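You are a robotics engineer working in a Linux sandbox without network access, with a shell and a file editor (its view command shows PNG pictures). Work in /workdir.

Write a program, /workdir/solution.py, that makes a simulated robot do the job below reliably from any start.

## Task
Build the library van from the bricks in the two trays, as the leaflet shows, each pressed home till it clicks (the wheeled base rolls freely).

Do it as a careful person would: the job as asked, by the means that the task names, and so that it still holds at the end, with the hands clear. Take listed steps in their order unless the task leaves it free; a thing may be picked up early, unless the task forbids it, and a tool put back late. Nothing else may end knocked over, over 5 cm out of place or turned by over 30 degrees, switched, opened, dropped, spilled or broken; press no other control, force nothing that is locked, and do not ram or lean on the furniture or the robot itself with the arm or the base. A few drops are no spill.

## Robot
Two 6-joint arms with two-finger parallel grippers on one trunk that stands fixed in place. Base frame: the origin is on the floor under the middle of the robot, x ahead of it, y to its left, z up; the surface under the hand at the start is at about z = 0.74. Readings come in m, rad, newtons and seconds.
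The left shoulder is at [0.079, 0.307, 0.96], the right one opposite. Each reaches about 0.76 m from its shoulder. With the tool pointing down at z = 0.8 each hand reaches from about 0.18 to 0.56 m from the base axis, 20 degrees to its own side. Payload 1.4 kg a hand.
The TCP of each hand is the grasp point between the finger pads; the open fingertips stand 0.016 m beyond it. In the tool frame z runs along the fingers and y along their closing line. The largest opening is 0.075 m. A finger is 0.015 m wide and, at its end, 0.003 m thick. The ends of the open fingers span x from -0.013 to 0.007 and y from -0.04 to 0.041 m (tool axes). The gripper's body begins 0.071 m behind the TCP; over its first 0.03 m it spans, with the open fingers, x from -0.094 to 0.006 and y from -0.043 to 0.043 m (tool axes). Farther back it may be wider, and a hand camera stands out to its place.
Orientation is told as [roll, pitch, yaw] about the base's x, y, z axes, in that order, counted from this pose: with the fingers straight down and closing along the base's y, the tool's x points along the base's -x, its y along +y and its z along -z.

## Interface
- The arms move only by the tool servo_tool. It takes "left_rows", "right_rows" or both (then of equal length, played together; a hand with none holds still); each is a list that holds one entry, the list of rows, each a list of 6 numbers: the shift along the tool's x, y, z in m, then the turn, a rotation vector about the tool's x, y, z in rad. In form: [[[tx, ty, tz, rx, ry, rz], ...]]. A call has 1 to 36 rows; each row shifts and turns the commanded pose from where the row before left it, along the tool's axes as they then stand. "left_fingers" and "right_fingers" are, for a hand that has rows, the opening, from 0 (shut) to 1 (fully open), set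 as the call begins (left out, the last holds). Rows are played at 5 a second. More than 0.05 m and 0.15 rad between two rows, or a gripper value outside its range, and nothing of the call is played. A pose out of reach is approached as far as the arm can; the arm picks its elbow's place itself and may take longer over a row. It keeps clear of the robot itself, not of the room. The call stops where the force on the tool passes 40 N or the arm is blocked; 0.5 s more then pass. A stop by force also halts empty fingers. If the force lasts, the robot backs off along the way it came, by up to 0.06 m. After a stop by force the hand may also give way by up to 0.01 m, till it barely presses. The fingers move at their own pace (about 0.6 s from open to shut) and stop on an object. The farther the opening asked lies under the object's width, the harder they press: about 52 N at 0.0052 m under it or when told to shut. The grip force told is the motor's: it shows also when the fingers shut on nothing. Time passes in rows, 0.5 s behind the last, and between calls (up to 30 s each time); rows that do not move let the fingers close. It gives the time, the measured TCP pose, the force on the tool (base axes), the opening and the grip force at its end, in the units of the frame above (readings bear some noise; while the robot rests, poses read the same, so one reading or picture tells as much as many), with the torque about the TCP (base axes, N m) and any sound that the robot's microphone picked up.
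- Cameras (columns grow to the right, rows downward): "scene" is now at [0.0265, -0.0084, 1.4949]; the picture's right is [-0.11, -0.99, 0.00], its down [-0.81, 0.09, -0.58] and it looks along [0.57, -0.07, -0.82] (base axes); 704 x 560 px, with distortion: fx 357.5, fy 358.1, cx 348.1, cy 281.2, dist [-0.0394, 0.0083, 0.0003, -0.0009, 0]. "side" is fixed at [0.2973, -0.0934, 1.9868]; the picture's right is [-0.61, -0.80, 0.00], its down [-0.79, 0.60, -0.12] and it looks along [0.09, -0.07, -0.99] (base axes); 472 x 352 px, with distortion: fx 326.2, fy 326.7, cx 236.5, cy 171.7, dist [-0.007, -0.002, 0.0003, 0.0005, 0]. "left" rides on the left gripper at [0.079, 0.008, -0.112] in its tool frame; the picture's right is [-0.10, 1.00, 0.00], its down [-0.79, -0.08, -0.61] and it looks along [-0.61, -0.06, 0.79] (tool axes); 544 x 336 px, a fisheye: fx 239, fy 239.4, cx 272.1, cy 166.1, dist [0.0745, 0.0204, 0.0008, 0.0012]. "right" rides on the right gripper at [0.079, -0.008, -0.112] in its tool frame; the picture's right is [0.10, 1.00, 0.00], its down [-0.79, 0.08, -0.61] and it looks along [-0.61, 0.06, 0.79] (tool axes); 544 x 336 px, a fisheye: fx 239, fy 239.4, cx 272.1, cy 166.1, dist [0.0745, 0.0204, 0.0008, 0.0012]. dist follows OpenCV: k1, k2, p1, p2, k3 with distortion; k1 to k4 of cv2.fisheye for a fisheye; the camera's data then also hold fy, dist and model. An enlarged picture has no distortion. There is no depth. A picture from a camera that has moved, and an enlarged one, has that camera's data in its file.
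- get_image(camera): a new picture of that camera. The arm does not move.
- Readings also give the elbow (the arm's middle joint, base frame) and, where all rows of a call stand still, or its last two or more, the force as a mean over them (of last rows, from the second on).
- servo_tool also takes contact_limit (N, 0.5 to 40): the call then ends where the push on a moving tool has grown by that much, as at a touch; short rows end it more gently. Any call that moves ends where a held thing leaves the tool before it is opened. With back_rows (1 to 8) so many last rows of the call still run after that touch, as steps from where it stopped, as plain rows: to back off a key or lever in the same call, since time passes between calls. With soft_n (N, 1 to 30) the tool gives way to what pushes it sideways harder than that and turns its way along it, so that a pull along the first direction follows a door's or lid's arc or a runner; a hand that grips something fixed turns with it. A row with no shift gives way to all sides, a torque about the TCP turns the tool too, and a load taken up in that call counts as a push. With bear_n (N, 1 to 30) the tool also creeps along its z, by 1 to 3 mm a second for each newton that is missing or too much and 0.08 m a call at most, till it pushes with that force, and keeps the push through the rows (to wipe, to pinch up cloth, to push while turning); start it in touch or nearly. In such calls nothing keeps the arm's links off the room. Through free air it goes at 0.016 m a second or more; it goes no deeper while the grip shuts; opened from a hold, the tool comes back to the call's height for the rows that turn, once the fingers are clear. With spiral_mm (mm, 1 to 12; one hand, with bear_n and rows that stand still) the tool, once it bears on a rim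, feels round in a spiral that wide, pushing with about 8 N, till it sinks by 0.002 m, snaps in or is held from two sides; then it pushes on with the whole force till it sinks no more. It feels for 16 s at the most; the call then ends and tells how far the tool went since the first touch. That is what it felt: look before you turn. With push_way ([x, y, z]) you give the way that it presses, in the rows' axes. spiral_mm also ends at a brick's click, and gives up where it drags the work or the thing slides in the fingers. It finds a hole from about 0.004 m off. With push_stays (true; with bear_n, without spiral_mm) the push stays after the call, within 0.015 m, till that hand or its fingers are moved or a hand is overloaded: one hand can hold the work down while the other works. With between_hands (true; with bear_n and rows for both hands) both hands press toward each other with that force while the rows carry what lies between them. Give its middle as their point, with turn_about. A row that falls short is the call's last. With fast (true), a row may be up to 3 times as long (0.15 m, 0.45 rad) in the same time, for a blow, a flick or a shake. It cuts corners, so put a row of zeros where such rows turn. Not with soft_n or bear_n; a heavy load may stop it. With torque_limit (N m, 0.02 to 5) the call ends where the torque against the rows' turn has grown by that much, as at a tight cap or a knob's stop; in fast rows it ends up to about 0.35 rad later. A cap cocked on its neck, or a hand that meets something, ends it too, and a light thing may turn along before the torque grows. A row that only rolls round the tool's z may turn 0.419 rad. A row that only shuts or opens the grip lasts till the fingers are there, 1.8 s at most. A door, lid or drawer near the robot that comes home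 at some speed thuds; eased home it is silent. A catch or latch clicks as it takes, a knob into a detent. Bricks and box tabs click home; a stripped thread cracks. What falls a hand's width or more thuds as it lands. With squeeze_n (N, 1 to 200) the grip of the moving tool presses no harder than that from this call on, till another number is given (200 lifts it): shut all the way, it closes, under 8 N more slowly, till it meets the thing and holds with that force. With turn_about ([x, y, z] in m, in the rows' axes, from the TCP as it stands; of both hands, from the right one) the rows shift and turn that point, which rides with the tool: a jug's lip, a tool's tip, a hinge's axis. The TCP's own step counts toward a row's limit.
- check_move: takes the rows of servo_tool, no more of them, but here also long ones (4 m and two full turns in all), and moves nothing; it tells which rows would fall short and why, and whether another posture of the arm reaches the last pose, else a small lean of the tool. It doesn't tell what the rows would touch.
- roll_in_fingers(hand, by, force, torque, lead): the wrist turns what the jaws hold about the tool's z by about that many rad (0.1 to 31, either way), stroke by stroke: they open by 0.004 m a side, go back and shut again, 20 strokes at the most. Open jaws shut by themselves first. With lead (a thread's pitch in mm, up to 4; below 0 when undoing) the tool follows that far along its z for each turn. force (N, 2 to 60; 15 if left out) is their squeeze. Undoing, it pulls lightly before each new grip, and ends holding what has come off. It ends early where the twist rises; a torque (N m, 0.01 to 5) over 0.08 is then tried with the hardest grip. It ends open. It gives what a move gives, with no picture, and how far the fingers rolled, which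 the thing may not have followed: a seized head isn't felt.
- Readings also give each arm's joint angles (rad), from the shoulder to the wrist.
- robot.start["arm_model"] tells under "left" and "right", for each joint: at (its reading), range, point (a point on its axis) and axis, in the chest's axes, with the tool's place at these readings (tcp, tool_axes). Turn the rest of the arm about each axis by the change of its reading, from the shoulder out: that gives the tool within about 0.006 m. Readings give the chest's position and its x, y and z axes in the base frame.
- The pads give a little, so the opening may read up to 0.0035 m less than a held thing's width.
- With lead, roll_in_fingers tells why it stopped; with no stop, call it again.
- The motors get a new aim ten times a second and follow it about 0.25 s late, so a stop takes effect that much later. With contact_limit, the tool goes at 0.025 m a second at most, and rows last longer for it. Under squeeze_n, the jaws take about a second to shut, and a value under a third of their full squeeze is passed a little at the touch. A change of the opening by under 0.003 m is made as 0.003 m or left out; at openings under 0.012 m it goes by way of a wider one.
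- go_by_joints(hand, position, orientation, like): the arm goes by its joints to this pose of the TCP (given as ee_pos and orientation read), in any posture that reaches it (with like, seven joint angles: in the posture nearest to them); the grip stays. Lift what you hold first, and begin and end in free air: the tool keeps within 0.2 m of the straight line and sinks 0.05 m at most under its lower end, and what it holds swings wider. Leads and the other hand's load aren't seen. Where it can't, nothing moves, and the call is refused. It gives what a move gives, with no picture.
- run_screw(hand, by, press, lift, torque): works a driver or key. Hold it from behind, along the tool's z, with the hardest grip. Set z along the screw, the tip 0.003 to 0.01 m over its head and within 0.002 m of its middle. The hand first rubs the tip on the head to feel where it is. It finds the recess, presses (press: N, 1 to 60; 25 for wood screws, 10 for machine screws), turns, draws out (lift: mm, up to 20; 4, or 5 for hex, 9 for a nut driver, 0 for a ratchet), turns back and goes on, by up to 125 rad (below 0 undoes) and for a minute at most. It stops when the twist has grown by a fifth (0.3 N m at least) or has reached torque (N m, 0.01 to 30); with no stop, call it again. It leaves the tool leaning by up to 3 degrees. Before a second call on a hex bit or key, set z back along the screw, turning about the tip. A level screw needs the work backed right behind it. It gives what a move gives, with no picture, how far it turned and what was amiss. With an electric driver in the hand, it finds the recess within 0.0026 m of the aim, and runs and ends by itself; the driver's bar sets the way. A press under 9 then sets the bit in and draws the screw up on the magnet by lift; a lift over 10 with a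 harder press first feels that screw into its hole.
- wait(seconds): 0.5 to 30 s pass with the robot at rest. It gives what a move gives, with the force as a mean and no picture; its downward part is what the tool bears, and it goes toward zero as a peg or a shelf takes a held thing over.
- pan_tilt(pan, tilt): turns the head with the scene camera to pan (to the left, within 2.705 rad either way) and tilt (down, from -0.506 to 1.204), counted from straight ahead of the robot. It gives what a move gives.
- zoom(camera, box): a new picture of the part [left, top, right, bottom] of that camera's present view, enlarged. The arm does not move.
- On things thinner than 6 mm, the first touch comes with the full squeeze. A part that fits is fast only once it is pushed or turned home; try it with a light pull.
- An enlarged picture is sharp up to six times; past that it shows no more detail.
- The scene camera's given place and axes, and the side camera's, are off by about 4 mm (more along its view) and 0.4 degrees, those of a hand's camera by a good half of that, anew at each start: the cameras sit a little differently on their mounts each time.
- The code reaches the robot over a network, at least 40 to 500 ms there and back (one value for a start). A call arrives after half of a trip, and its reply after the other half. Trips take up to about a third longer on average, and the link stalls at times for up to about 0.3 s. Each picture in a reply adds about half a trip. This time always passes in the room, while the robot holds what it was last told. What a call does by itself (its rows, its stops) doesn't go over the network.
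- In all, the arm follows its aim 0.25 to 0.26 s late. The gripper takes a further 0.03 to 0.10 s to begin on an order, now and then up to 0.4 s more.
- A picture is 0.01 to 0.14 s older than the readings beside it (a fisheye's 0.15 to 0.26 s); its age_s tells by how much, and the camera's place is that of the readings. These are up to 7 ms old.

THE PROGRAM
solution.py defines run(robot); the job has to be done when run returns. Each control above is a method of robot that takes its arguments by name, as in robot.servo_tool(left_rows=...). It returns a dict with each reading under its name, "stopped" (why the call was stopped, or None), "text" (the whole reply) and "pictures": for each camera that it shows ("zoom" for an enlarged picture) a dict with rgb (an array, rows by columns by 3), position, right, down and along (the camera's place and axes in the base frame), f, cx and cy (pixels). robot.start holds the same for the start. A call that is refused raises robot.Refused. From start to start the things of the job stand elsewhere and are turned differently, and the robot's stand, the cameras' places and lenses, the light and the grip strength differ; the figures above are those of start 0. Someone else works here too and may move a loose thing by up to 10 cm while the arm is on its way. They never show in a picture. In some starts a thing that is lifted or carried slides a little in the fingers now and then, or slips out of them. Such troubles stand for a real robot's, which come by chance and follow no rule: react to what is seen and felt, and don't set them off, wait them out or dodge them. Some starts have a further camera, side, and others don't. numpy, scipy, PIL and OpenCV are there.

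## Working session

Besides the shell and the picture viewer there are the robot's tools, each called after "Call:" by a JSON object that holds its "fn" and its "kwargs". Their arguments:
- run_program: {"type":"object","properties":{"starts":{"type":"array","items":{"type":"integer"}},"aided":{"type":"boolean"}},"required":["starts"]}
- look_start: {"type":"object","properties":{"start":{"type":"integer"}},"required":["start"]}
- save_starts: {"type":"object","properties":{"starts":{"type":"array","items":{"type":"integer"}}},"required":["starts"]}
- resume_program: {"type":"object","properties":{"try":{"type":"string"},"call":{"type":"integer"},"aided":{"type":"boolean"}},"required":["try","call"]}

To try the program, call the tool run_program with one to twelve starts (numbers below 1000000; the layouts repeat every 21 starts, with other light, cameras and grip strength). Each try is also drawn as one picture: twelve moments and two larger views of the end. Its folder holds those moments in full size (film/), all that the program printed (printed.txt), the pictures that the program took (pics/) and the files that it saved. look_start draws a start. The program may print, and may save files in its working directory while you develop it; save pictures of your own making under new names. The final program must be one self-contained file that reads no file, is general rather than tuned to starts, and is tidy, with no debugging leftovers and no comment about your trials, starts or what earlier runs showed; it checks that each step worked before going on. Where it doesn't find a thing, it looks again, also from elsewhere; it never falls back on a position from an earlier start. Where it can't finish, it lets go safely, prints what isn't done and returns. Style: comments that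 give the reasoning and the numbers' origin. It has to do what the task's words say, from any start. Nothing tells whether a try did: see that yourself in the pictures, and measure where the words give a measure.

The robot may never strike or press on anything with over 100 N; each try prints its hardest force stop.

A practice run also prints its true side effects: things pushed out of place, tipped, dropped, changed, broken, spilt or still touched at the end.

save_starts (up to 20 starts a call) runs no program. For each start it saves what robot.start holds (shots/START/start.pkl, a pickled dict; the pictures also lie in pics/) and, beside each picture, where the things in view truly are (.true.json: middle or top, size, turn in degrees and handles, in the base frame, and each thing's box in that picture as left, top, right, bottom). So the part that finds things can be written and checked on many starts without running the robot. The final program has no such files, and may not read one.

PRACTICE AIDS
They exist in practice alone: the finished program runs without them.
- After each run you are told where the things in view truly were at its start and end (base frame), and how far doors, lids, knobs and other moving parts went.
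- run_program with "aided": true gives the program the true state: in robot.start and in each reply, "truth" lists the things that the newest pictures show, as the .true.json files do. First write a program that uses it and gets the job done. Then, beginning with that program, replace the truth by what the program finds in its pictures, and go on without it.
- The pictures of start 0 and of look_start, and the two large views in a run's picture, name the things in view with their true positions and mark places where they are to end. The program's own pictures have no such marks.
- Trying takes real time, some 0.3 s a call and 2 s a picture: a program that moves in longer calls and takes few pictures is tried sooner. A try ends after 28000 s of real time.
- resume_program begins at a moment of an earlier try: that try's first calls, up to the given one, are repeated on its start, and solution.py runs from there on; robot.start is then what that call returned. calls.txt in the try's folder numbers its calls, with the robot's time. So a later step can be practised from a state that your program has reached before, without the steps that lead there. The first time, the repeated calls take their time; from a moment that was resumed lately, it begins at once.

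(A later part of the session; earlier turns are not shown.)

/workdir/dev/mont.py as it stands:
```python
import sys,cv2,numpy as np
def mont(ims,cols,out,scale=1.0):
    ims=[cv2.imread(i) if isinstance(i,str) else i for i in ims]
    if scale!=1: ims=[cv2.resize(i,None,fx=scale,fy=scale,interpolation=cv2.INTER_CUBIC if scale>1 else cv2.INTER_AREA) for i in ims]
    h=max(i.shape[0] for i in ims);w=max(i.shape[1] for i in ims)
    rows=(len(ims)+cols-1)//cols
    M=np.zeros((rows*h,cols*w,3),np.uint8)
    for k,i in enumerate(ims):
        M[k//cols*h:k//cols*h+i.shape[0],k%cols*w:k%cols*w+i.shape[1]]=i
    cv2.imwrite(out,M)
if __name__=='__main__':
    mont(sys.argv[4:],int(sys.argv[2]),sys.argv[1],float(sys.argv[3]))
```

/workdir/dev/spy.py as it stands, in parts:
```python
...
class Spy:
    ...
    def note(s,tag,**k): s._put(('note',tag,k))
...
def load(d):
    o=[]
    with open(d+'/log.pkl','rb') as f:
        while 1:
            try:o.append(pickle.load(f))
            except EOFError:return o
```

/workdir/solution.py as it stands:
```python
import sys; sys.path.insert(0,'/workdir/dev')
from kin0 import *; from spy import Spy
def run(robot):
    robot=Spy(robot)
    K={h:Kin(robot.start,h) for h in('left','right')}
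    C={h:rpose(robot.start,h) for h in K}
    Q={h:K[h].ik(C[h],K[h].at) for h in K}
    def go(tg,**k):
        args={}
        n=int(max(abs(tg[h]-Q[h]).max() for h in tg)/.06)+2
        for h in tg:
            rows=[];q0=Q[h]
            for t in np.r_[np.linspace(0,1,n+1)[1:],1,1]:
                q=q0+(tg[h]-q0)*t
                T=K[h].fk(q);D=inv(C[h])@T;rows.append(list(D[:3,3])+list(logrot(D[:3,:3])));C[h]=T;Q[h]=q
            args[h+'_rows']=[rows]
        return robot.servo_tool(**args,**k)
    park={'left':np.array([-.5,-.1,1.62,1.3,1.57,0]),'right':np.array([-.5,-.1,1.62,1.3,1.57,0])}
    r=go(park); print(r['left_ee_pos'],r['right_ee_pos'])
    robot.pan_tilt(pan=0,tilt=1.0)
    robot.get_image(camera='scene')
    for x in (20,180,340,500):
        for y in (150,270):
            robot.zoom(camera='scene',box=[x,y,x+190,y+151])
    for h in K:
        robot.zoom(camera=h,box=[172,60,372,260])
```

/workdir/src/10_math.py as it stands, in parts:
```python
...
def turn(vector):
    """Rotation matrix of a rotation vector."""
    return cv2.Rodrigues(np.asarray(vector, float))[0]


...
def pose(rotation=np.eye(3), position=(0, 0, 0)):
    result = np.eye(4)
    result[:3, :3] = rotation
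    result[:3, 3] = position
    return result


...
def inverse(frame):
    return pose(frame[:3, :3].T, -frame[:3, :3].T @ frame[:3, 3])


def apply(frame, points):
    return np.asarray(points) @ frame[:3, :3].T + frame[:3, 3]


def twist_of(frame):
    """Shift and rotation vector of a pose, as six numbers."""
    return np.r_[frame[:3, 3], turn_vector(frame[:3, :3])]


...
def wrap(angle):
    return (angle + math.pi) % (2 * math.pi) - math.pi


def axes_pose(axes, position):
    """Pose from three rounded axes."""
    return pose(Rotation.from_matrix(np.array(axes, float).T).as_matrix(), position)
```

Call:
{"fn": "run_program", "kwargs": {"starts": [0,1,3,5,6,8]}}

```text
start 0: the program ran to its end; ended at 11 s after 13 calls; force stops 0; side effects: none; picture: runs/005_start0/film.png
truly, at the start (base frame, m): black wheeled base middle [0.611, -0.098, 0.758], turned 94.0 degrees; teal two-by-four brick middle [0.582, -0.46, 0.758], turned 59.0 degrees; teal two-by-four brick middle [0.58, -0.373, 0.758], turned -9.0 degrees; teal two-by-four brick middle [0.625, 0.245, 0.758], turned -83.0 degrees; teal two-by-four sloped brick middle [0.401, -0.141, 0.752], turned 25.0 degrees; red one-by-two brick middle [0.523, 0.302, 0.758], turned -158.0 degrees; yellow one-by-two brick middle [0.516, 0.121, 0.758], turned 61.0 degrees; blue one-by-two brick middle [0.63, 0.037, 0.752], turned -172.0 degrees; green one-by-two brick middle [0.489, -0.436, 0.758], turned 102.0 degrees; purple one-by-two brick middle [0.352, -0.217, 0.752], turned -141.0 degrees; orange one-by-two brick middle [0.387, 0.195, 0.758], turned -40.0 degrees; white one-by-two window frame middle [0.425, 0.003, 0.761], turned 48.0 degrees; white one-by-two window frame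 middle [0.364, -0.58, 0.761], turned 34.0 degrees; white one-by-four window frame middle [0.526, -0.212, 0.761], turned 90.0 degrees; white one-by-four window frame middle [0.33, -0.471, 0.761], turned -45.0 degrees; teal two-by-four building plate middle [0.393, 0.423, 0.745], turned 144.0 degrees
truly, at the end (base frame, m): black wheeled base middle [0.611, -0.098, 0.758], turned 94.0 degrees; teal two-by-four brick middle [0.582, -0.46, 0.758], turned 59.0 degrees; teal two-by-four brick middle [0.58, -0.373, 0.758], turned -9.0 degrees; teal two-by-four brick middle [0.625, 0.245, 0.758], turned -83.0 degrees; teal two-by-four sloped brick middle [0.401, -0.141, 0.752], turned 25.0 degrees; red one-by-two brick middle [0.523, 0.302, 0.758], turned -158.0 degrees; yellow one-by-two brick middle [0.516, 0.121, 0.758], turned 61.0 degrees; blue one-by-two brick middle [0.63, 0.037, 0.752], turned -172.0 degrees; green one-by-two brick middle [0.489, -0.436, 0.758], turned 102.0 degrees; purple one-by-two brick middle [0.352, -0.217, 0.752], turned -141.0 degrees; orange one-by-two brick middle [0.387, 0.195, 0.758], turned -40.0 degrees; white one-by-two window frame middle [0.425, 0.003, 0.761], turned 48.0 degrees; white one-by-two window frame middle [0.364, -0.58, 0.761], turned 34.0 degrees; white one-by-four window frame middle [0.526, -0.212, 0.761], turned 90.0 degrees; white one-by-four window frame middle [0.33, -0.471, 0.761], turned -45.0 degrees; teal two-by-four building plate middle [0.393, 0.423, 0.745], turned 144.0 degrees
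[0.2943, 0.4273, 1.0441] [0.2931, -0.4259, 1.0445]

start 1: the program ran to its end; ended at 8 s after 13 calls; force stops 0; side effects: none; picture: runs/005_start1/film.png
truly, at the start (base frame, m): black wheeled base middle [0.48, -0.037, 0.758], turned 158.0 degrees; teal two-by-four brick middle [0.669, -0.353, 0.758], turned 177.0 degrees; teal two-by-four brick middle [0.476, -0.413, 0.758], turned 104.0 degrees; teal two-by-four brick middle [0.644, -0.049, 0.752], turned -73.0 degrees; teal two-by-four sloped brick middle [0.352, -0.147, 0.752], turned -48.0 degrees; red one-by-two brick middle [0.576, 0.06, 0.752], turned 20.0 degrees; yellow one-by-two brick middle [0.703, 0.364, 0.752], turned -130.0 degrees; blue one-by-two brick middle [0.592, 0.158, 0.758], turned 80.0 degrees; green one-by-two brick middle [0.641, -0.188, 0.752], turned -40.0 degrees; purple one-by-two brick middle [0.623, -0.421, 0.758], turned -64.0 degrees; orange one-by-two brick middle [0.366, 0.073, 0.752], turned 24.0 degrees; white one-by-two window frame middle [0.33, -0.334, 0.761], turned 108.0 degrees; white one-by-two window frame middle [0.337, -0.384, 0.761], turned -118.0 degrees; white one-by-four window frame middle [0.331, -0.242, 0.761], turned -89.0 degrees; white one-by-four window frame middle [0.437, -0.149, 0.761], turned 14.0 degrees; teal two-by-four building plate middle [0.549, 0.309, 0.751], turned -7.0 degrees
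truly, at the end (base frame, m): black wheeled base middle [0.48, -0.037, 0.758], turned 158.0 degrees; teal two-by-four brick middle [0.669, -0.353, 0.758], turned 177.0 degrees; teal two-by-four brick middle [0.476, -0.413, 0.758], turned 104.0 degrees; teal two-by-four brick middle [0.644, -0.049, 0.752], turned -73.0 degrees; teal two-by-four sloped brick middle [0.352, -0.147, 0.752], turned -48.0 degrees; red one-by-two brick middle [0.576, 0.06, 0.752], turned 20.0 degrees; yellow one-by-two brick middle [0.703, 0.364, 0.752], turned -130.0 degrees; blue one-by-two brick middle [0.592, 0.158, 0.758], turned 80.0 degrees; green one-by-two brick middle [0.641, -0.188, 0.752], turned -40.0 degrees; purple one-by-two brick middle [0.623, -0.421, 0.758], turned -64.0 degrees; orange one-by-two brick middle [0.366, 0.073, 0.752], turned 24.0 degrees; white one-by-two window frame middle [0.33, -0.334, 0.761], turned 108.0 degrees; white one-by-two window frame middle [0.337, -0.384, 0.761], turned -118.0 degrees; white one-by-four window frame middle [0.331, -0.242, 0.761], turned -89.0 degrees; white one-by-four window frame middle [0.437, -0.149, 0.761], turned 14.0 degrees; teal two-by-four building plate middle [0.549, 0.309, 0.751], turned -7.0 degrees
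[0.2947, 0.4283, 1.0495] [0.2914, -0.4272, 1.0455]

start 3: the program ran to its end; ended at 7 s after 13 calls; force stops 0; side effects: none; picture: runs/005_start3/film.png
truly, at the start (base frame, m): black wheeled base middle [0.51, 0.001, 0.758], turned -91.0 degrees; teal two-by-four brick middle [0.285, -0.397, 0.752], turned -103.0 degrees; teal two-by-four brick middle [0.576, -0.271, 0.758], turned 135.0 degrees; teal two-by-four brick middle [0.382, -0.026, 0.752], turned 30.0 degrees; teal two-by-four sloped brick middle [0.495, -0.118, 0.752], turned 162.0 degrees; red one-by-two brick middle [0.573, 0.391, 0.758], turned -9.0 degrees; yellow one-by-two brick middle [0.51, 0.373, 0.758], turned -24.0 degrees; blue one-by-two brick middle [0.617, 0.083, 0.752], turned 75.0 degrees; green one-by-two brick middle [0.387, 0.041, 0.752], turned 15.0 degrees; purple one-by-two brick middle [0.575, -0.423, 0.758], turned -24.0 degrees; orange one-by-two brick middle [0.341, 0.36, 0.758], turned -35.0 degrees; white one-by-two window frame middle [0.313, -0.005, 0.761], turned 120.0 degrees; white one-by-two window frame middle [0.28, -0.173, 0.761], turned -123.0 degrees; white one-by-four window frame middle [0.609, -0.068, 0.761], turned -17.0 degrees; white one-by-four window frame middle [0.468, -0.313, 0.767], turned -58.0 degrees; teal two-by-four building plate middle [0.544, 0.492, 0.745], turned -149.0 degrees
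truly, at the end (base frame, m): black wheeled base middle [0.51, 0.001, 0.758], turned -91.0 degrees; teal two-by-four brick middle [0.285, -0.397, 0.752], turned -103.0 degrees; teal two-by-four brick middle [0.576, -0.271, 0.758], turned 135.0 degrees; teal two-by-four brick middle [0.382, -0.026, 0.752], turned 30.0 degrees; teal two-by-four sloped brick middle [0.495, -0.118, 0.752], turned 162.0 degrees; red one-by-two brick middle [0.573, 0.391, 0.758], turned -9.0 degrees; yellow one-by-two brick middle [0.51, 0.373, 0.758], turned -24.0 degrees; blue one-by-two brick middle [0.617, 0.083, 0.752], turned 75.0 degrees; green one-by-two brick middle [0.387, 0.041, 0.752], turned 15.0 degrees; purple one-by-two brick middle [0.575, -0.423, 0.758], turned -24.0 degrees; orange one-by-two brick middle [0.341, 0.36, 0.758], turned -35.0 degrees; white one-by-two window frame middle [0.313, -0.005, 0.761], turned 120.0 degrees; white one-by-two window frame middle [0.28, -0.173, 0.761], turned -123.0 degrees; white one-by-four window frame middle [0.609, -0.068, 0.761], turned -17.0 degrees; white one-by-four window frame middle [0.468, -0.313, 0.767], turned -58.0 degrees; teal two-by-four building plate middle [0.544, 0.492, 0.745], turned -149.0 degrees
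[0.2983, 0.4276, 1.0444] [0.2963, -0.4281, 1.0522]

start 5: the program ran to its end; ended at 10 s after 13 calls; force stops 0; side effects: none; picture: runs/005_start5/film.png
truly, at the start (base frame, m): black wheeled base middle [0.598, 0.042, 0.758], turned 13.0 degrees; teal two-by-four brick middle [0.647, -0.069, 0.752], turned 89.0 degrees; teal two-by-four brick middle [0.433, 0.101, 0.752], turned -176.0 degrees; teal two-by-four brick middle [0.354, 0.174, 0.752], turned -143.0 degrees; teal two-by-four sloped brick middle [0.514, -0.344, 0.758], turned 136.0 degrees; red one-by-two brick middle [0.443, 0.153, 0.752], turned 69.0 degrees; yellow one-by-two brick middle [0.549, 0.145, 0.752], turned -168.0 degrees; blue one-by-two brick middle [0.532, 0.246, 0.758], turned 61.0 degrees; green one-by-two brick middle [0.335, -0.108, 0.752], turned 89.0 degrees; purple one-by-two brick middle [0.62, -0.226, 0.758], turned -164.0 degrees; orange one-by-two brick middle [0.326, 0.576, 0.752], turned 109.0 degrees; white one-by-two window frame middle [0.379, -0.193, 0.767], turned -106.0 degrees; white one-by-two window frame middle [0.399, -0.077, 0.761], turned -111.0 degrees; white one-by-four window frame middle [0.458, 0.001, 0.761], turned -105.0 degrees; white one-by-four window frame middle [0.42, -0.461, 0.761], turned 110.0 degrees; teal two-by-four building plate middle [0.505, 0.412, 0.751], turned -16.0 degrees
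truly, at the end (base frame, m): black wheeled base middle [0.598, 0.042, 0.758], turned 13.0 degrees; teal two-by-four brick middle [0.647, -0.069, 0.752], turned 89.0 degrees; teal two-by-four brick middle [0.433, 0.101, 0.752], turned -176.0 degrees; teal two-by-four brick middle [0.354, 0.174, 0.752], turned -143.0 degrees; teal two-by-four sloped brick middle [0.514, -0.344, 0.758], turned 136.0 degrees; red one-by-two brick middle [0.443, 0.153, 0.752], turned 69.0 degrees; yellow one-by-two brick middle [0.549, 0.145, 0.752], turned -168.0 degrees; blue one-by-two brick middle [0.532, 0.246, 0.758], turned 61.0 degrees; green one-by-two brick middle [0.335, -0.108, 0.752], turned 89.0 degrees; purple one-by-two brick middle [0.62, -0.226, 0.758], turned -164.0 degrees; orange one-by-two brick middle [0.326, 0.576, 0.752], turned 109.0 degrees; white one-by-two window frame middle [0.379, -0.193, 0.767], turned -106.0 degrees; white one-by-two window frame middle [0.399, -0.077, 0.761], turned -111.0 degrees; white one-by-four window frame middle [0.458, 0.001, 0.761], turned -105.0 degrees; white one-by-four window frame middle [0.42, -0.461, 0.761], turned 110.0 degrees; teal two-by-four building plate middle [0.505, 0.412, 0.751], turned -16.0 degrees
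[0.2966, 0.4322, 1.0466] [0.2971, -0.4286, 1.0508]

start 6: the program ran to its end; ended at 11 s after 13 calls; force stops 0; side effects: none; picture: runs/005_start6/film.png
truly, at the start (base frame, m): black wheeled base middle [0.55, 0.068, 0.758], turned -93.0 degrees; teal two-by-four brick middle [0.699, 0.037, 0.752], turned -77.0 degrees; teal two-by-four brick middle [0.65, -0.321, 0.758], turned 53.0 degrees; teal two-by-four brick middle [0.581, 0.408, 0.758], turned 135.0 degrees; teal two-by-four sloped brick middle [0.544, -0.072, 0.752], turned 129.0 degrees; red one-by-two brick middle [0.661, 0.405, 0.758], turned 52.0 degrees; yellow one-by-two brick middle [0.355, 0.462, 0.752], turned -49.0 degrees; blue one-by-two brick middle [0.459, 0.34, 0.758], turned -21.0 degrees; green one-by-two brick middle [0.34, 0.017, 0.752], turned 177.0 degrees; purple one-by-two brick middle [0.39, -0.447, 0.752], turned -159.0 degrees; orange one-by-two brick middle [0.528, 0.222, 0.758], turned -163.0 degrees; white one-by-two window frame middle [0.448, -0.085, 0.761], turned -65.0 degrees; white one-by-two window frame middle [0.458, -0.289, 0.767], turned 128.0 degrees; white one-by-four window frame middle [0.358, -0.045, 0.761], turned -116.0 degrees; white one-by-four window frame middle [0.454, -0.004, 0.761], turned -123.0 degrees; teal two-by-four building plate middle [0.68, 0.314, 0.751], turned -178.0 degrees
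truly, at the end (base frame, m): black wheeled base middle [0.55, 0.068, 0.758], turned -93.0 degrees; teal two-by-four brick middle [0.699, 0.037, 0.752], turned -77.0 degrees; teal two-by-four brick middle [0.65, -0.321, 0.758], turned 53.0 degrees; teal two-by-four brick middle [0.581, 0.408, 0.758], turned 135.0 degrees; teal two-by-four sloped brick middle [0.544, -0.072, 0.752], turned 129.0 degrees; red one-by-two brick middle [0.661, 0.405, 0.758], turned 52.0 degrees; yellow one-by-two brick middle [0.355, 0.462, 0.752], turned -49.0 degrees; blue one-by-two brick middle [0.459, 0.34, 0.758], turned -21.0 degrees; green one-by-two brick middle [0.34, 0.017, 0.752], turned 177.0 degrees; purple one-by-two brick middle [0.39, -0.447, 0.752], turned -159.0 degrees; orange one-by-two brick middle [0.528, 0.222, 0.758], turned -163.0 degrees; white one-by-two window frame middle [0.448, -0.085, 0.761], turned -65.0 degrees; white one-by-two window frame middle [0.458, -0.289, 0.767], turned 128.0 degrees; white one-by-four window frame middle [0.358, -0.045, 0.761], turned -116.0 degrees; white one-by-four window frame middle [0.454, -0.004, 0.761], turned -123.0 degrees; teal two-by-four building plate middle [0.68, 0.314, 0.751], turned -178.0 degrees
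[0.2967, 0.4322, 1.0449] [0.2958, -0.4305, 1.0531]

start 8: the program ran to its end; ended at 10 s after 13 calls; force stops 0; side effects: none; picture: runs/005_start8/film.png
truly, at the start (base frame, m): black wheeled base middle [0.58, 0.006, 0.758], turned 165.0 degrees; teal two-by-four brick middle [0.553, -0.528, 0.752], turned -28.0 degrees; teal two-by-four brick middle [0.646, -0.339, 0.758], turned -79.0 degrees; teal two-by-four brick middle [0.609, 0.338, 0.758], turned -76.0 degrees; teal two-by-four sloped brick middle [0.43, 0.005, 0.752], turned -179.0 degrees; red one-by-two brick middle [0.68, 0.4, 0.758], turned -156.0 degrees; yellow one-by-two brick middle [0.575, 0.253, 0.758], turned -77.0 degrees; blue one-by-two brick middle [0.374, 0.374, 0.752], turned 158.0 degrees; green one-by-two brick middle [0.432, -0.215, 0.758], turned 148.0 degrees; purple one-by-two brick middle [0.431, -0.354, 0.758], turned 78.0 degrees; orange one-by-two brick middle [0.56, 0.407, 0.758], turned 169.0 degrees; white one-by-two window frame middle [0.531, -0.088, 0.761], turned 141.0 degrees; white one-by-two window frame middle [0.361, -0.37, 0.761], turned 89.0 degrees; white one-by-four window frame middle [0.576, -0.32, 0.767], turned -174.0 degrees; white one-by-four window frame middle [0.701, 0.011, 0.761], turned -57.0 degrees; teal two-by-four building plate middle [0.595, 0.133, 0.745], turned -115.0 degrees
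truly, at the end (base frame, m): black wheeled base middle [0.58, 0.006, 0.758], turned 165.0 degrees; teal two-by-four brick middle [0.553, -0.528, 0.752], turned -28.0 degrees; teal two-by-four brick middle [0.646, -0.339, 0.758], turned -79.0 degrees; teal two-by-four brick middle [0.609, 0.338, 0.758], turned -76.0 degrees; teal two-by-four sloped brick middle [0.43, 0.005, 0.752], turned -179.0 degrees; red one-by-two brick middle [0.68, 0.4, 0.758], turned -156.0 degrees; yellow one-by-two brick middle [0.575, 0.253, 0.758], turned -77.0 degrees; blue one-by-two brick middle [0.374, 0.374, 0.752], turned 158.0 degrees; green one-by-two brick middle [0.432, -0.215, 0.758], turned 148.0 degrees; purple one-by-two brick middle [0.431, -0.354, 0.758], turned 78.0 degrees; orange one-by-two brick middle [0.56, 0.407, 0.758], turned 169.0 degrees; white one-by-two window frame middle [0.531, -0.088, 0.761], turned 141.0 degrees; white one-by-two window frame middle [0.361, -0.37, 0.761], turned 89.0 degrees; white one-by-four window frame middle [0.576, -0.32, 0.767], turned -174.0 degrees; white one-by-four window frame middle [0.701, 0.011, 0.761], turned -57.0 degrees; teal two-by-four building plate middle [0.595, 0.133, 0.745], turned -115.0 degrees
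[0.2959, 0.4314, 1.0437] [0.2957, -0.4299, 1.0532]
```

```bash
cd /workdir; ls runs/005_start0/pics/*.png | xargs -n1 basename | tr '\n' ' '; python3 - <<'E'
import sys,glob; sys.path.insert(0,'dev')
from mont import *
mont([cv2.imread(sorted(glob.glob(f'runs/005_start{s}/pics/*_scene.png'))[1])[40:460] for s in(0,1,3,5,6,8)],2,'dev/m1.png')
E
```

```text
000_left.png 000_right.png 000_scene.png 000_side.png 004_scene.png 005_zoom.png 006_zoom.png 007_zoom.png 008_zoom.png 009_zoom.png 010_zoom.png 011_zoom.png 012_zoom.png 013_zoom.png 015_zoom.png 
```

View /workdir/dev/m1.png

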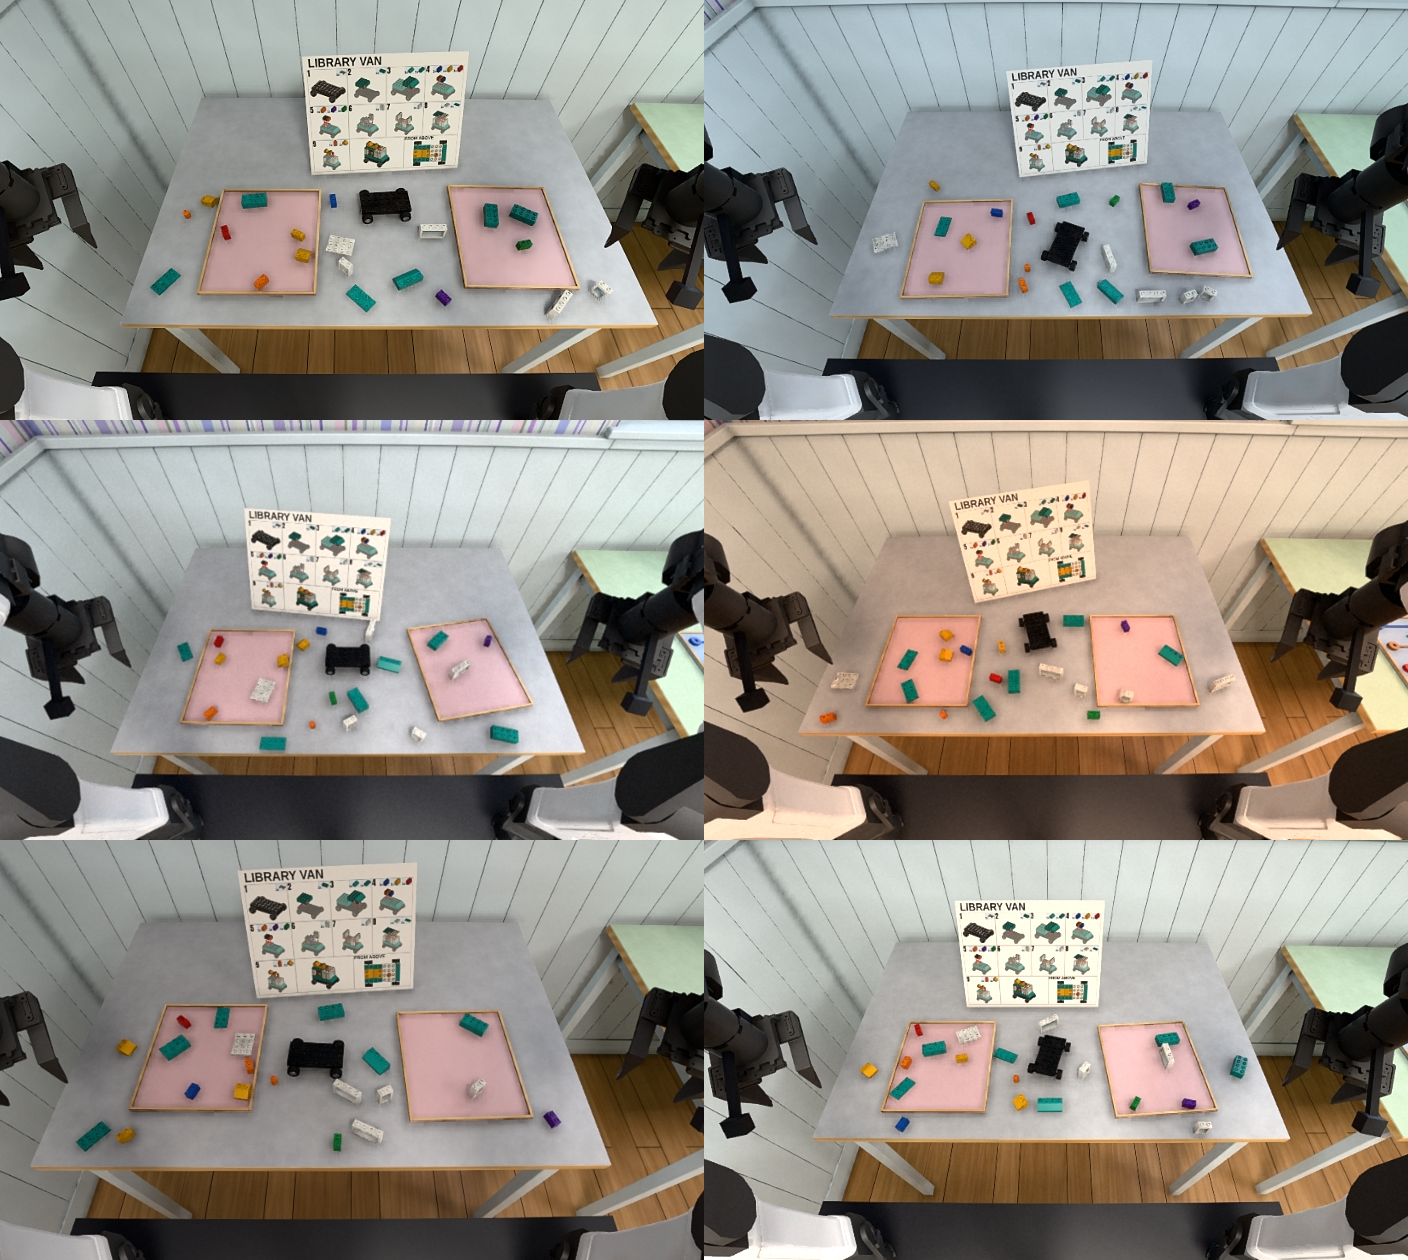

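```bash
cd /workdir; cat > src/40_arm.py <<'E'

# ---------------------------------------------------------------------------
# Arms
# ---------------------------------------------------------------------------

FINGERS_DOWN = np.diag([-1.0, 1.0, -1.0])
JOINTS = [0, 1, 3, 4, 5, 6]         # the third of the seven readings is no joint
FULL_OPENING = 0.075

# A joint stands still until its command is this far off (rad): its friction
# over its stiffness, found by moving each joint slowly to and fro. About 2 mrad
# of travel carry it from the middle of that band to the edge.
DEAD_BAND = np.array([8.0, 26.0, 14.0, 9.0, 13.5, 12.5]) * 1e-3
PRE_SLIDING = 2.5e-3


class Linkage:
    """Forward and inverse kinematics from the robot's arm model."""

    def __init__(self, start, hand):
        model = start["arm_model"][hand]
        chest = np.array(start["chest position"]).round(2)
        self.at = np.array(model["at"])[JOINTS]
        self.limits = np.array(model["range"])[JOINTS]
        self.points = np.array(model["point"])[JOINTS] + chest
        self.axes = np.array(model["axis"])[JOINTS]
        self.axes /= np.linalg.norm(self.axes, axis=1)[:, None]
        self.tool = axes_pose(model["tool_axes"], np.array(model["tcp"]) + chest)
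        # The last two axes cross in the wrist point, which lies in the plane of
        # the three parallel joints.
        self.wrist = self.points[4] + self.axes[4] * (self.axes[4] @ (self.points[5] - self.points[4]))
        self.wrist_in_tool = apply(inverse(self.tool), self.wrist)
        self.outward = np.cross(self.axes[1], (0, 0, 1))
        self.upper = self.in_plane(self.points[2] - self.points[1])
        self.fore = self.in_plane(self.points[3] - self.points[2])
        self.straight = self.at[2] - np.angle(self.fore / self.upper)

    def in_plane(self, vector):
        """A vector of the arm's plane as a complex number whose angle grows with the joints'."""
        return complex(vector[2], vector @ self.outward)

    def chain(self, joints):
        """The tool's pose, and each joint's axis and a point on it."""
        frame, axes, points = np.eye(4), [], []
        for axis, point, angle in zip(self.axes, self.points, joints - self.at):
            axes.append(frame[:3, :3] @ axis)
            points.append(apply(frame, point))
            rotation = turn(axis * angle)
            frame = frame @ pose(rotation, point - rotation @ point)
        return frame @ self.tool, np.array(axes), np.array(points)

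    def forward(self, joints):
        return self.chain(joints)[0]

    def jacobian(self, joints, point=None):
        """Speed of a point on the tool (rows 0-2) and its turn (rows 3-5) per joint."""
        tool, axes, points = self.chain(joints)
        point = tool[:3, 3] if point is None else point
        return np.vstack([np.cross(axes, point - points).T, axes.T])

    def solve(self, tool):
        """Joint angles (elbow up) for a pose, unlimited; None if it is too far."""
        origin, pitch_axis = self.points[0], self.axes[1]
        wrist = apply(tool, self.wrist_in_tool) - origin
        swing = wrap(math.atan2(wrist[1], wrist[0]) - math.atan2(self.outward[1], self.outward[0]))
        back = turn((0, 0, -swing))
        change = back @ tool[:3, :3] @ self.tool[:3, :3].T
        roll_axis = change @ self.axes[5]
        sense = np.sign(np.cross(self.axes[4], self.axes[5]) @ pitch_axis)
        side = sense * (math.asin(np.clip(roll_axis @ pitch_axis, -1, 1))
                        - math.asin(self.axes[5] @ pitch_axis))
        sideways = turn(self.axes[4] * side)
        pitch = np.angle(self.in_plane(roll_axis) / self.in_plane(sideways @ self.axes[5]))
        pitched = turn(pitch_axis * pitch)
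        rest = cv2.Rodrigues((pitched @ sideways).T @ change)[0].ravel() @ self.axes[5]
        span = self.in_plane(back @ wrist + origin + pitched @ (self.points[3] - self.wrist)
                             - self.points[1])
        upper, fore = abs(self.upper), abs(self.fore)
        cosine = (abs(span) ** 2 - upper ** 2 - fore ** 2) / (2 * upper * fore)
        if abs(cosine) > 1:
            return None
        bend = math.acos(cosine)
        shoulder = np.angle(span / (upper + fore * np.exp(1j * bend)) / self.upper)
        elbow = self.straight + bend - self.at[2]
        joints = self.at + (swing * self.axes[0][2], shoulder, elbow, pitch - shoulder - elbow, side, rest)
        joints[[3, 5]] = wrap(joints[[3, 5]])
        return joints

    def slack(self, joints):
        """Distance (rad) from the nearest end of a joint's range or from the straight elbow."""
        if joints is None:
            return -1.0
        return min((joints - self.limits[:, 0]).min(), (self.limits[:, 1] - joints).min(),
                   (joints[2] - self.straight) / 2)

E
cat > dev/t1.py <<'E'
import pickle,time
exec(open('src/10_math.py').read());exec(open('src/40_arm.py').read())
np.set_printoptions(precision=4,suppress=True)
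for s in (0,3):
  st=pickle.load(open(f'shots/{s}/start.pkl','rb'))
  for h in('left','right'):
    K=Linkage(st,h);rng=np.random.default_rng(0);E=[]
    t=time.time()
    for i in range(300):
        q=np.array([0,.6,1.3,.8,1.57,0])+rng.uniform(-1,1,6)*[1,.6,.7,.6,.7,2]
        E.append(K.solve(K.forward(q))-q)
    print(abs(np.array(E)).max(0),K.straight,K.wrist_in_tool,time.time()-t)
E
python3 dev/t1.py
```

```text
[0.0003 0.0006 0.0012 0.0006 0.0002 0.0003] 0.24024282547057152 [-0.044  -0.     -0.1663] 0.05767202377319336
[0.0001 0.0001 0.0001 0.0001 0.0001 0.0001] 0.24022024616421378 [-0.044   0.     -0.1664] 0.052556514739990234
[0.     0.0001 0.0001 0.0001 0.     0.0001] 0.2405030065914162 [-0.044   0.0001 -0.1663] 0.05297374725341797
[0.0002 0.0007 0.0014 0.0007 0.0002 0.0002] 0.24008038203638726 [-0.0441 -0.     -0.1663] 0.053436279296875
```

```bash
cd /workdir; cat >> src/40_arm.py <<'E'

class Arm:
    """One arm, driven joint by joint with the joints' friction allowed for."""

    def __init__(self, robot, hand):
        self.robot, self.hand = robot, hand
        self.link = Linkage(robot.start, hand)
        self.read(robot.start)
        self.aim = self.joints.copy()       # the commanded joint angles
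        self.bias = np.array([0, -3.0, -4.0, -3.0, 0, 0]) * 1e-3   # middle of the dead band
        self.fingers = FULL_OPENING

    def read(self, reply):
        self.reply = reply
        self.joints = np.array(reply[self.hand + "_joint angles"])[JOINTS]
        self.force = np.array(reply[self.hand + "_contact_force"])
        self.opening = reply[self.hand + "_grip_width"]

    def rows_to(self, aims):
        """Rows that lead the command through these joint angles."""
        rows, last = [], self.link.forward(self.aim)
        for aim in aims:
            tool = self.link.forward(aim)
            step = twist_of(inverse(last) @ tool)
            parts = math.ceil(max(np.linalg.norm(step[:3]) / 0.047, np.linalg.norm(step[3:]) / 0.14, 1e-6))
            for part in range(1, parts + 1):
                tool = self.link.forward(self.aim + (aim - self.aim) * part / parts)
                rows.append([float(x) for x in twist_of(inverse(last) @ tool)])
                last = tool
            self.aim = np.array(aim)
        return rows

    def aims_for(self, path):
        """Commands that lead each joint by its dead band in the way it is going."""
        joints, aims = self.joints, []
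        lead = self.aim - self.joints - self.bias
        # A joint that has stuck keeps the extra lead it has, so that repeated
        # small corrections add up until it moves.
        most = np.clip(lead, DEAD_BAND, 1.5 * DEAD_BAND)
        least = np.clip(lead, -1.5 * DEAD_BAND, -DEAD_BAND)
        for point in path:
            moved = np.abs(point - self.joints) > 4 * PRE_SLIDING
            most, least = np.where(moved, DEAD_BAND, most), np.where(moved, -DEAD_BAND, least)
            lead = np.clip(lead + (point - joints) * DEAD_BAND / PRE_SLIDING, least, most)
            joints = point
            aims.append(point + lead + self.bias)
        return aims

    def play(self, rows, fingers=None, **options):
        if fingers is not None:
            self.fingers = float(np.clip(fingers, 0, FULL_OPENING))
            options[self.hand + "_fingers"] = self.fingers / FULL_OPENING
        for first in range(0, len(rows), 36):
            self.read(self.robot.servo_tool(**{self.hand + "_rows": [rows[first:first + 36]]}, **options))
            if self.reply["stopped"]:
                break
        return self.reply

    def follow(self, path, rest=1, **options):
        return self.play(self.rows_to(self.aims_for(path)) + [[0.0] * 6] * rest, **options)

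    def swing(self, goal, **options):
        count = int(np.abs(goal - self.joints).max() / 0.1) + 3
        ease = (1 - np.cos(np.linspace(0, math.pi, count + 1)[1:])) / 2
        return self.follow([self.joints + (goal - self.joints) * t for t in ease], **options)

E
cat > dev/lib.py <<'E'
import glob as _g
for _f in sorted(_g.glob('/workdir/src/*.py')): exec(compile(open(_f).read(),_f,'exec'))
np.set_printoptions(precision=3,suppress=True,linewidth=170)
E
cat > dev/e4.py <<'E'
import sys; sys.path.insert(0,'/workdir/dev')
from lib import *; from spy import Spy
def tool(p,yaw,tilt=0): return pose(turn((0,0,yaw))@turn((0,-tilt,0))@FINGERS_DOWN,p)
def run(robot):
    robot=Spy(robot)
    A={h:Arm(robot,h) for h in('left','right')}
    cam={h:inverse(A[h].link.forward(A[h].joints))@axes_pose([robot.start['pictures'][h][k] for k in('right','down','along')],robot.start['pictures'][h]['position']) for h in A}
    def go(h,T,**k):
        q=A[h].link.solve(T)
        if A[h].link.slack(q)<0.02: print('unreach',h,T[:3,3]); return False
        r=A[h].swing(q,**k);print(h,(A[h].joints-q)*1e3,r['stopped']); return True
    def look(h,p,half,tag):
        c=apply(inverse(A[h].link.forward(A[h].joints)@cam[h]),p);r=np.hypot(c[0],c[1]);t=math.atan2(r,c[2]);td=t*(1+.0745*t*t)
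        u,v=272+239*td*c[0]/r,166+239*td*c[1]/r
        v=min(max(v,half),336-half)
        robot.note('look',h=h,p=p,tag_=tag,q=A[h].joints)
        robot.zoom(camera=h,box=[int(u-half),int(v-half),int(u+half),int(v+half)])
    park=np.array([-.5,-.1,1.62,1.3,1.57,0])
    A['left'].swing(park)
    for tag,p,views in (('base',(.611,-.098,.76),((0.2,.5,-.09),(0.9,.5,-.09),(0.1,.7,-.06))),('slope24',(.401,-.141,.75),((0,0,-.02),(1.9,0,-.02),(.4,.6,-.03))),('win14',(.526,-.212,.76),((0,.2,-.04),(.8,.2,-.04),(0,.6,-.04))),('win12',(.425,.003,.76),((2.2,0,-.03),(.3,.2,-.03))),('purple',(.352,-.217,.75),((0,0,-.02),(1,.4,-.02)))):
        for yaw,tilt,back in views:
            T=tool(np.array(p)+(back*math.cos(yaw)*.5,back*math.sin(yaw)*.5,.06),yaw,tilt)
            if go('right',T): look('right',p,80 if tag=='base' else 50,tag)
    go('right',tool((.62,-.15,.93),.3,1.25))
    for b in([180,0,290,110],[270,0,380,110],[150,0,400,200]): robot.zoom(camera='right',box=b)
    A['right'].swing(park)
    for tag,p,views in (('plate34',(.495,.02,.745),((-.5,.3,-.03),)),('slope22',(.47,.10,.755),((0,.2,-.02),(-1.4,.2,-.02))),('round',(.585,.43,.75),((.2,.5,-.03),)),('rim',(.37,.33,.75),((0,.3,-.03),(-1.2,.5,-.03))),('brick24',(.625,.245,.755),((0,.5,-.05),))):
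        for yaw,tilt,back in views:
            T=tool(np.array(p)+(back*math.cos(yaw)*.5,back*math.sin(yaw)*.5,.06),yaw,tilt)
            if go('left',T): look('left',p,55,tag)
    # the right gripper from the side, seen by the left camera
    go('left',tool((.30,.16,.98),-1.57,.75))
    for yaw in (0,1.57):
        go('right',tool((.33,-.06,.93),yaw,0),fingers=.04)
        look('left',np.array([.33,-.06,.96]),75,'grip')
        look('left',np.array([.33,-.06,.93]),40,'grip')
E
cp dev/e4.py solution.py
```

```text
(no output)
```

Call:
{"fn": "run_program", "kwargs": {"starts": [0]}}

```text
start 0: the program ran to its end; ended at 124 s after 53 calls; force stops 0; side effects: none; picture: runs/006_start0/film.png
truly, at the start (base frame, m): black wheeled base middle [0.611, -0.098, 0.758], turned 94.0 degrees; teal two-by-four brick middle [0.582, -0.46, 0.758], turned 59.0 degrees; teal two-by-four brick middle [0.58, -0.373, 0.758], turned -9.0 degrees; teal two-by-four brick middle [0.625, 0.245, 0.758], turned -83.0 degrees; teal two-by-four sloped brick middle [0.401, -0.141, 0.752], turned 25.0 degrees; red one-by-two brick middle [0.523, 0.302, 0.758], turned -158.0 degrees; yellow one-by-two brick middle [0.516, 0.121, 0.758], turned 61.0 degrees; blue one-by-two brick middle [0.63, 0.037, 0.752], turned -172.0 degrees; green one-by-two brick middle [0.489, -0.436, 0.758], turned 102.0 degrees; purple one-by-two brick middle [0.352, -0.217, 0.752], turned -141.0 degrees; orange one-by-two brick middle [0.387, 0.195, 0.758], turned -40.0 degrees; white one-by-two window frame middle [0.425, 0.003, 0.761], turned 48.0 degrees; white one-by-two window frame middle [0.364, -0.58, 0.761], turned 34.0 degrees; white one-by-four window frame middle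 [0.526, -0.212, 0.761], turned 90.0 degrees; white one-by-four window frame middle [0.33, -0.471, 0.761], turned -45.0 degrees; teal two-by-four building plate middle [0.393, 0.423, 0.745], turned 144.0 degrees
truly, at the end (base frame, m): black wheeled base middle [0.611, -0.098, 0.758], turned 94.0 degrees; teal two-by-four brick middle [0.582, -0.46, 0.758], turned 59.0 degrees; teal two-by-four brick middle [0.58, -0.373, 0.758], turned -9.0 degrees; teal two-by-four brick middle [0.625, 0.245, 0.758], turned -83.0 degrees; teal two-by-four sloped brick middle [0.332, -0.12, 0.752], turned 24.0 degrees; red one-by-two brick middle [0.523, 0.302, 0.758], turned -158.0 degrees; yellow one-by-two brick middle [0.516, 0.121, 0.758], turned 61.0 degrees; blue one-by-two brick middle [0.63, 0.037, 0.752], turned -172.0 degrees; green one-by-two brick middle [0.489, -0.436, 0.758], turned 102.0 degrees; purple one-by-two brick middle [0.352, -0.217, 0.752], turned -141.0 degrees; orange one-by-two brick middle [0.387, 0.195, 0.758], turned -40.0 degrees; white one-by-two window frame middle [0.425, 0.003, 0.761], turned 48.0 degrees; white one-by-two window frame middle [0.364, -0.58, 0.761], turned 34.0 degrees; white one-by-four window frame middle [0.526, -0.212, 0.761], turned 90.0 degrees; white one-by-four window frame middle [0.33, -0.471, 0.761], turned -45.0 degrees; teal two-by-four building plate middle [0.393, 0.423, 0.745], turned 144.0 degrees
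right [-2.353  1.461 -4.107  8.487 -0.496 -4.08 ] None
right [-2.101 -1.704  2.667 -9.379  2.9    3.781] None
right [-1.342  1.77  -6.15  10.763 -2.083 -1.832] None
right [-1.135 -1.065 -5.343 -4.126 -4.797 -3.2  ] None
right [ 0.051 -4.728 -4.372  3.589  2.177  2.986] None
right [-3.104 -8.205 -3.398  5.594  0.721 -2.295] None
right [-2.691  0.558 -1.558 -5.067  2.53  -2.044] None
right [ -1.38    5.299 -10.464   3.502  -4.216   3.03 ] None
right [ 0.082 -1.918 -7.002  8.762 -0.969 -0.016] None
right [-1.446 -2.396  2.698 -8.811 -6.823  1.489] None
right [-3.958  2.084 -4.994  5.189 -1.685  1.105] None
right [-1.432 -7.267 -2.354  1.087 -3.8   -3.497] None
right [ -1.526 -11.691  -1.054   2.437  -1.445   4.308] None
right [ 1.862 -2.495  5.05   7.525  6.439  2.001] None
left [ 7.77  -3.232  1.774  1.109  1.895  5.127] None
left [-1.853 -0.041 -1.543 -4.745  3.884 -2.957] None
left [ 1.896  0.201 -3.629 -4.116 -4.067 -0.677] None
left [-5.426 -1.321 -1.112  4.401  1.92  -0.239] None
left [ 2.682 -9.784  2.072 -2.361 -2.3    0.089] None
left [-2.25   9.173 -2.713 -7.824 -0.318  0.749] None
left [ 2.095 -3.436  1.019 -1.672  1.507  2.465] None
left [  0.447 -16.152  -0.811  -9.592   4.432   2.317] None
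right [ 1.263  2.937  2.734 -4.203 -8.792  5.199] None
right [-2.577 -4.286 -3.758 -6.481  2.18  -1.641] None
```

```bash
cd /workdir; F=(runs/006_start0/pics/*_zoom.png); echo ${#F[@]}; python3 dev/mont.py dev/m1.png 4 0.75 ${F[@]:0:12}; python3 dev/mont.py dev/m2.png 4 0.75 ${F[@]:16:12}
```

```text
27
```

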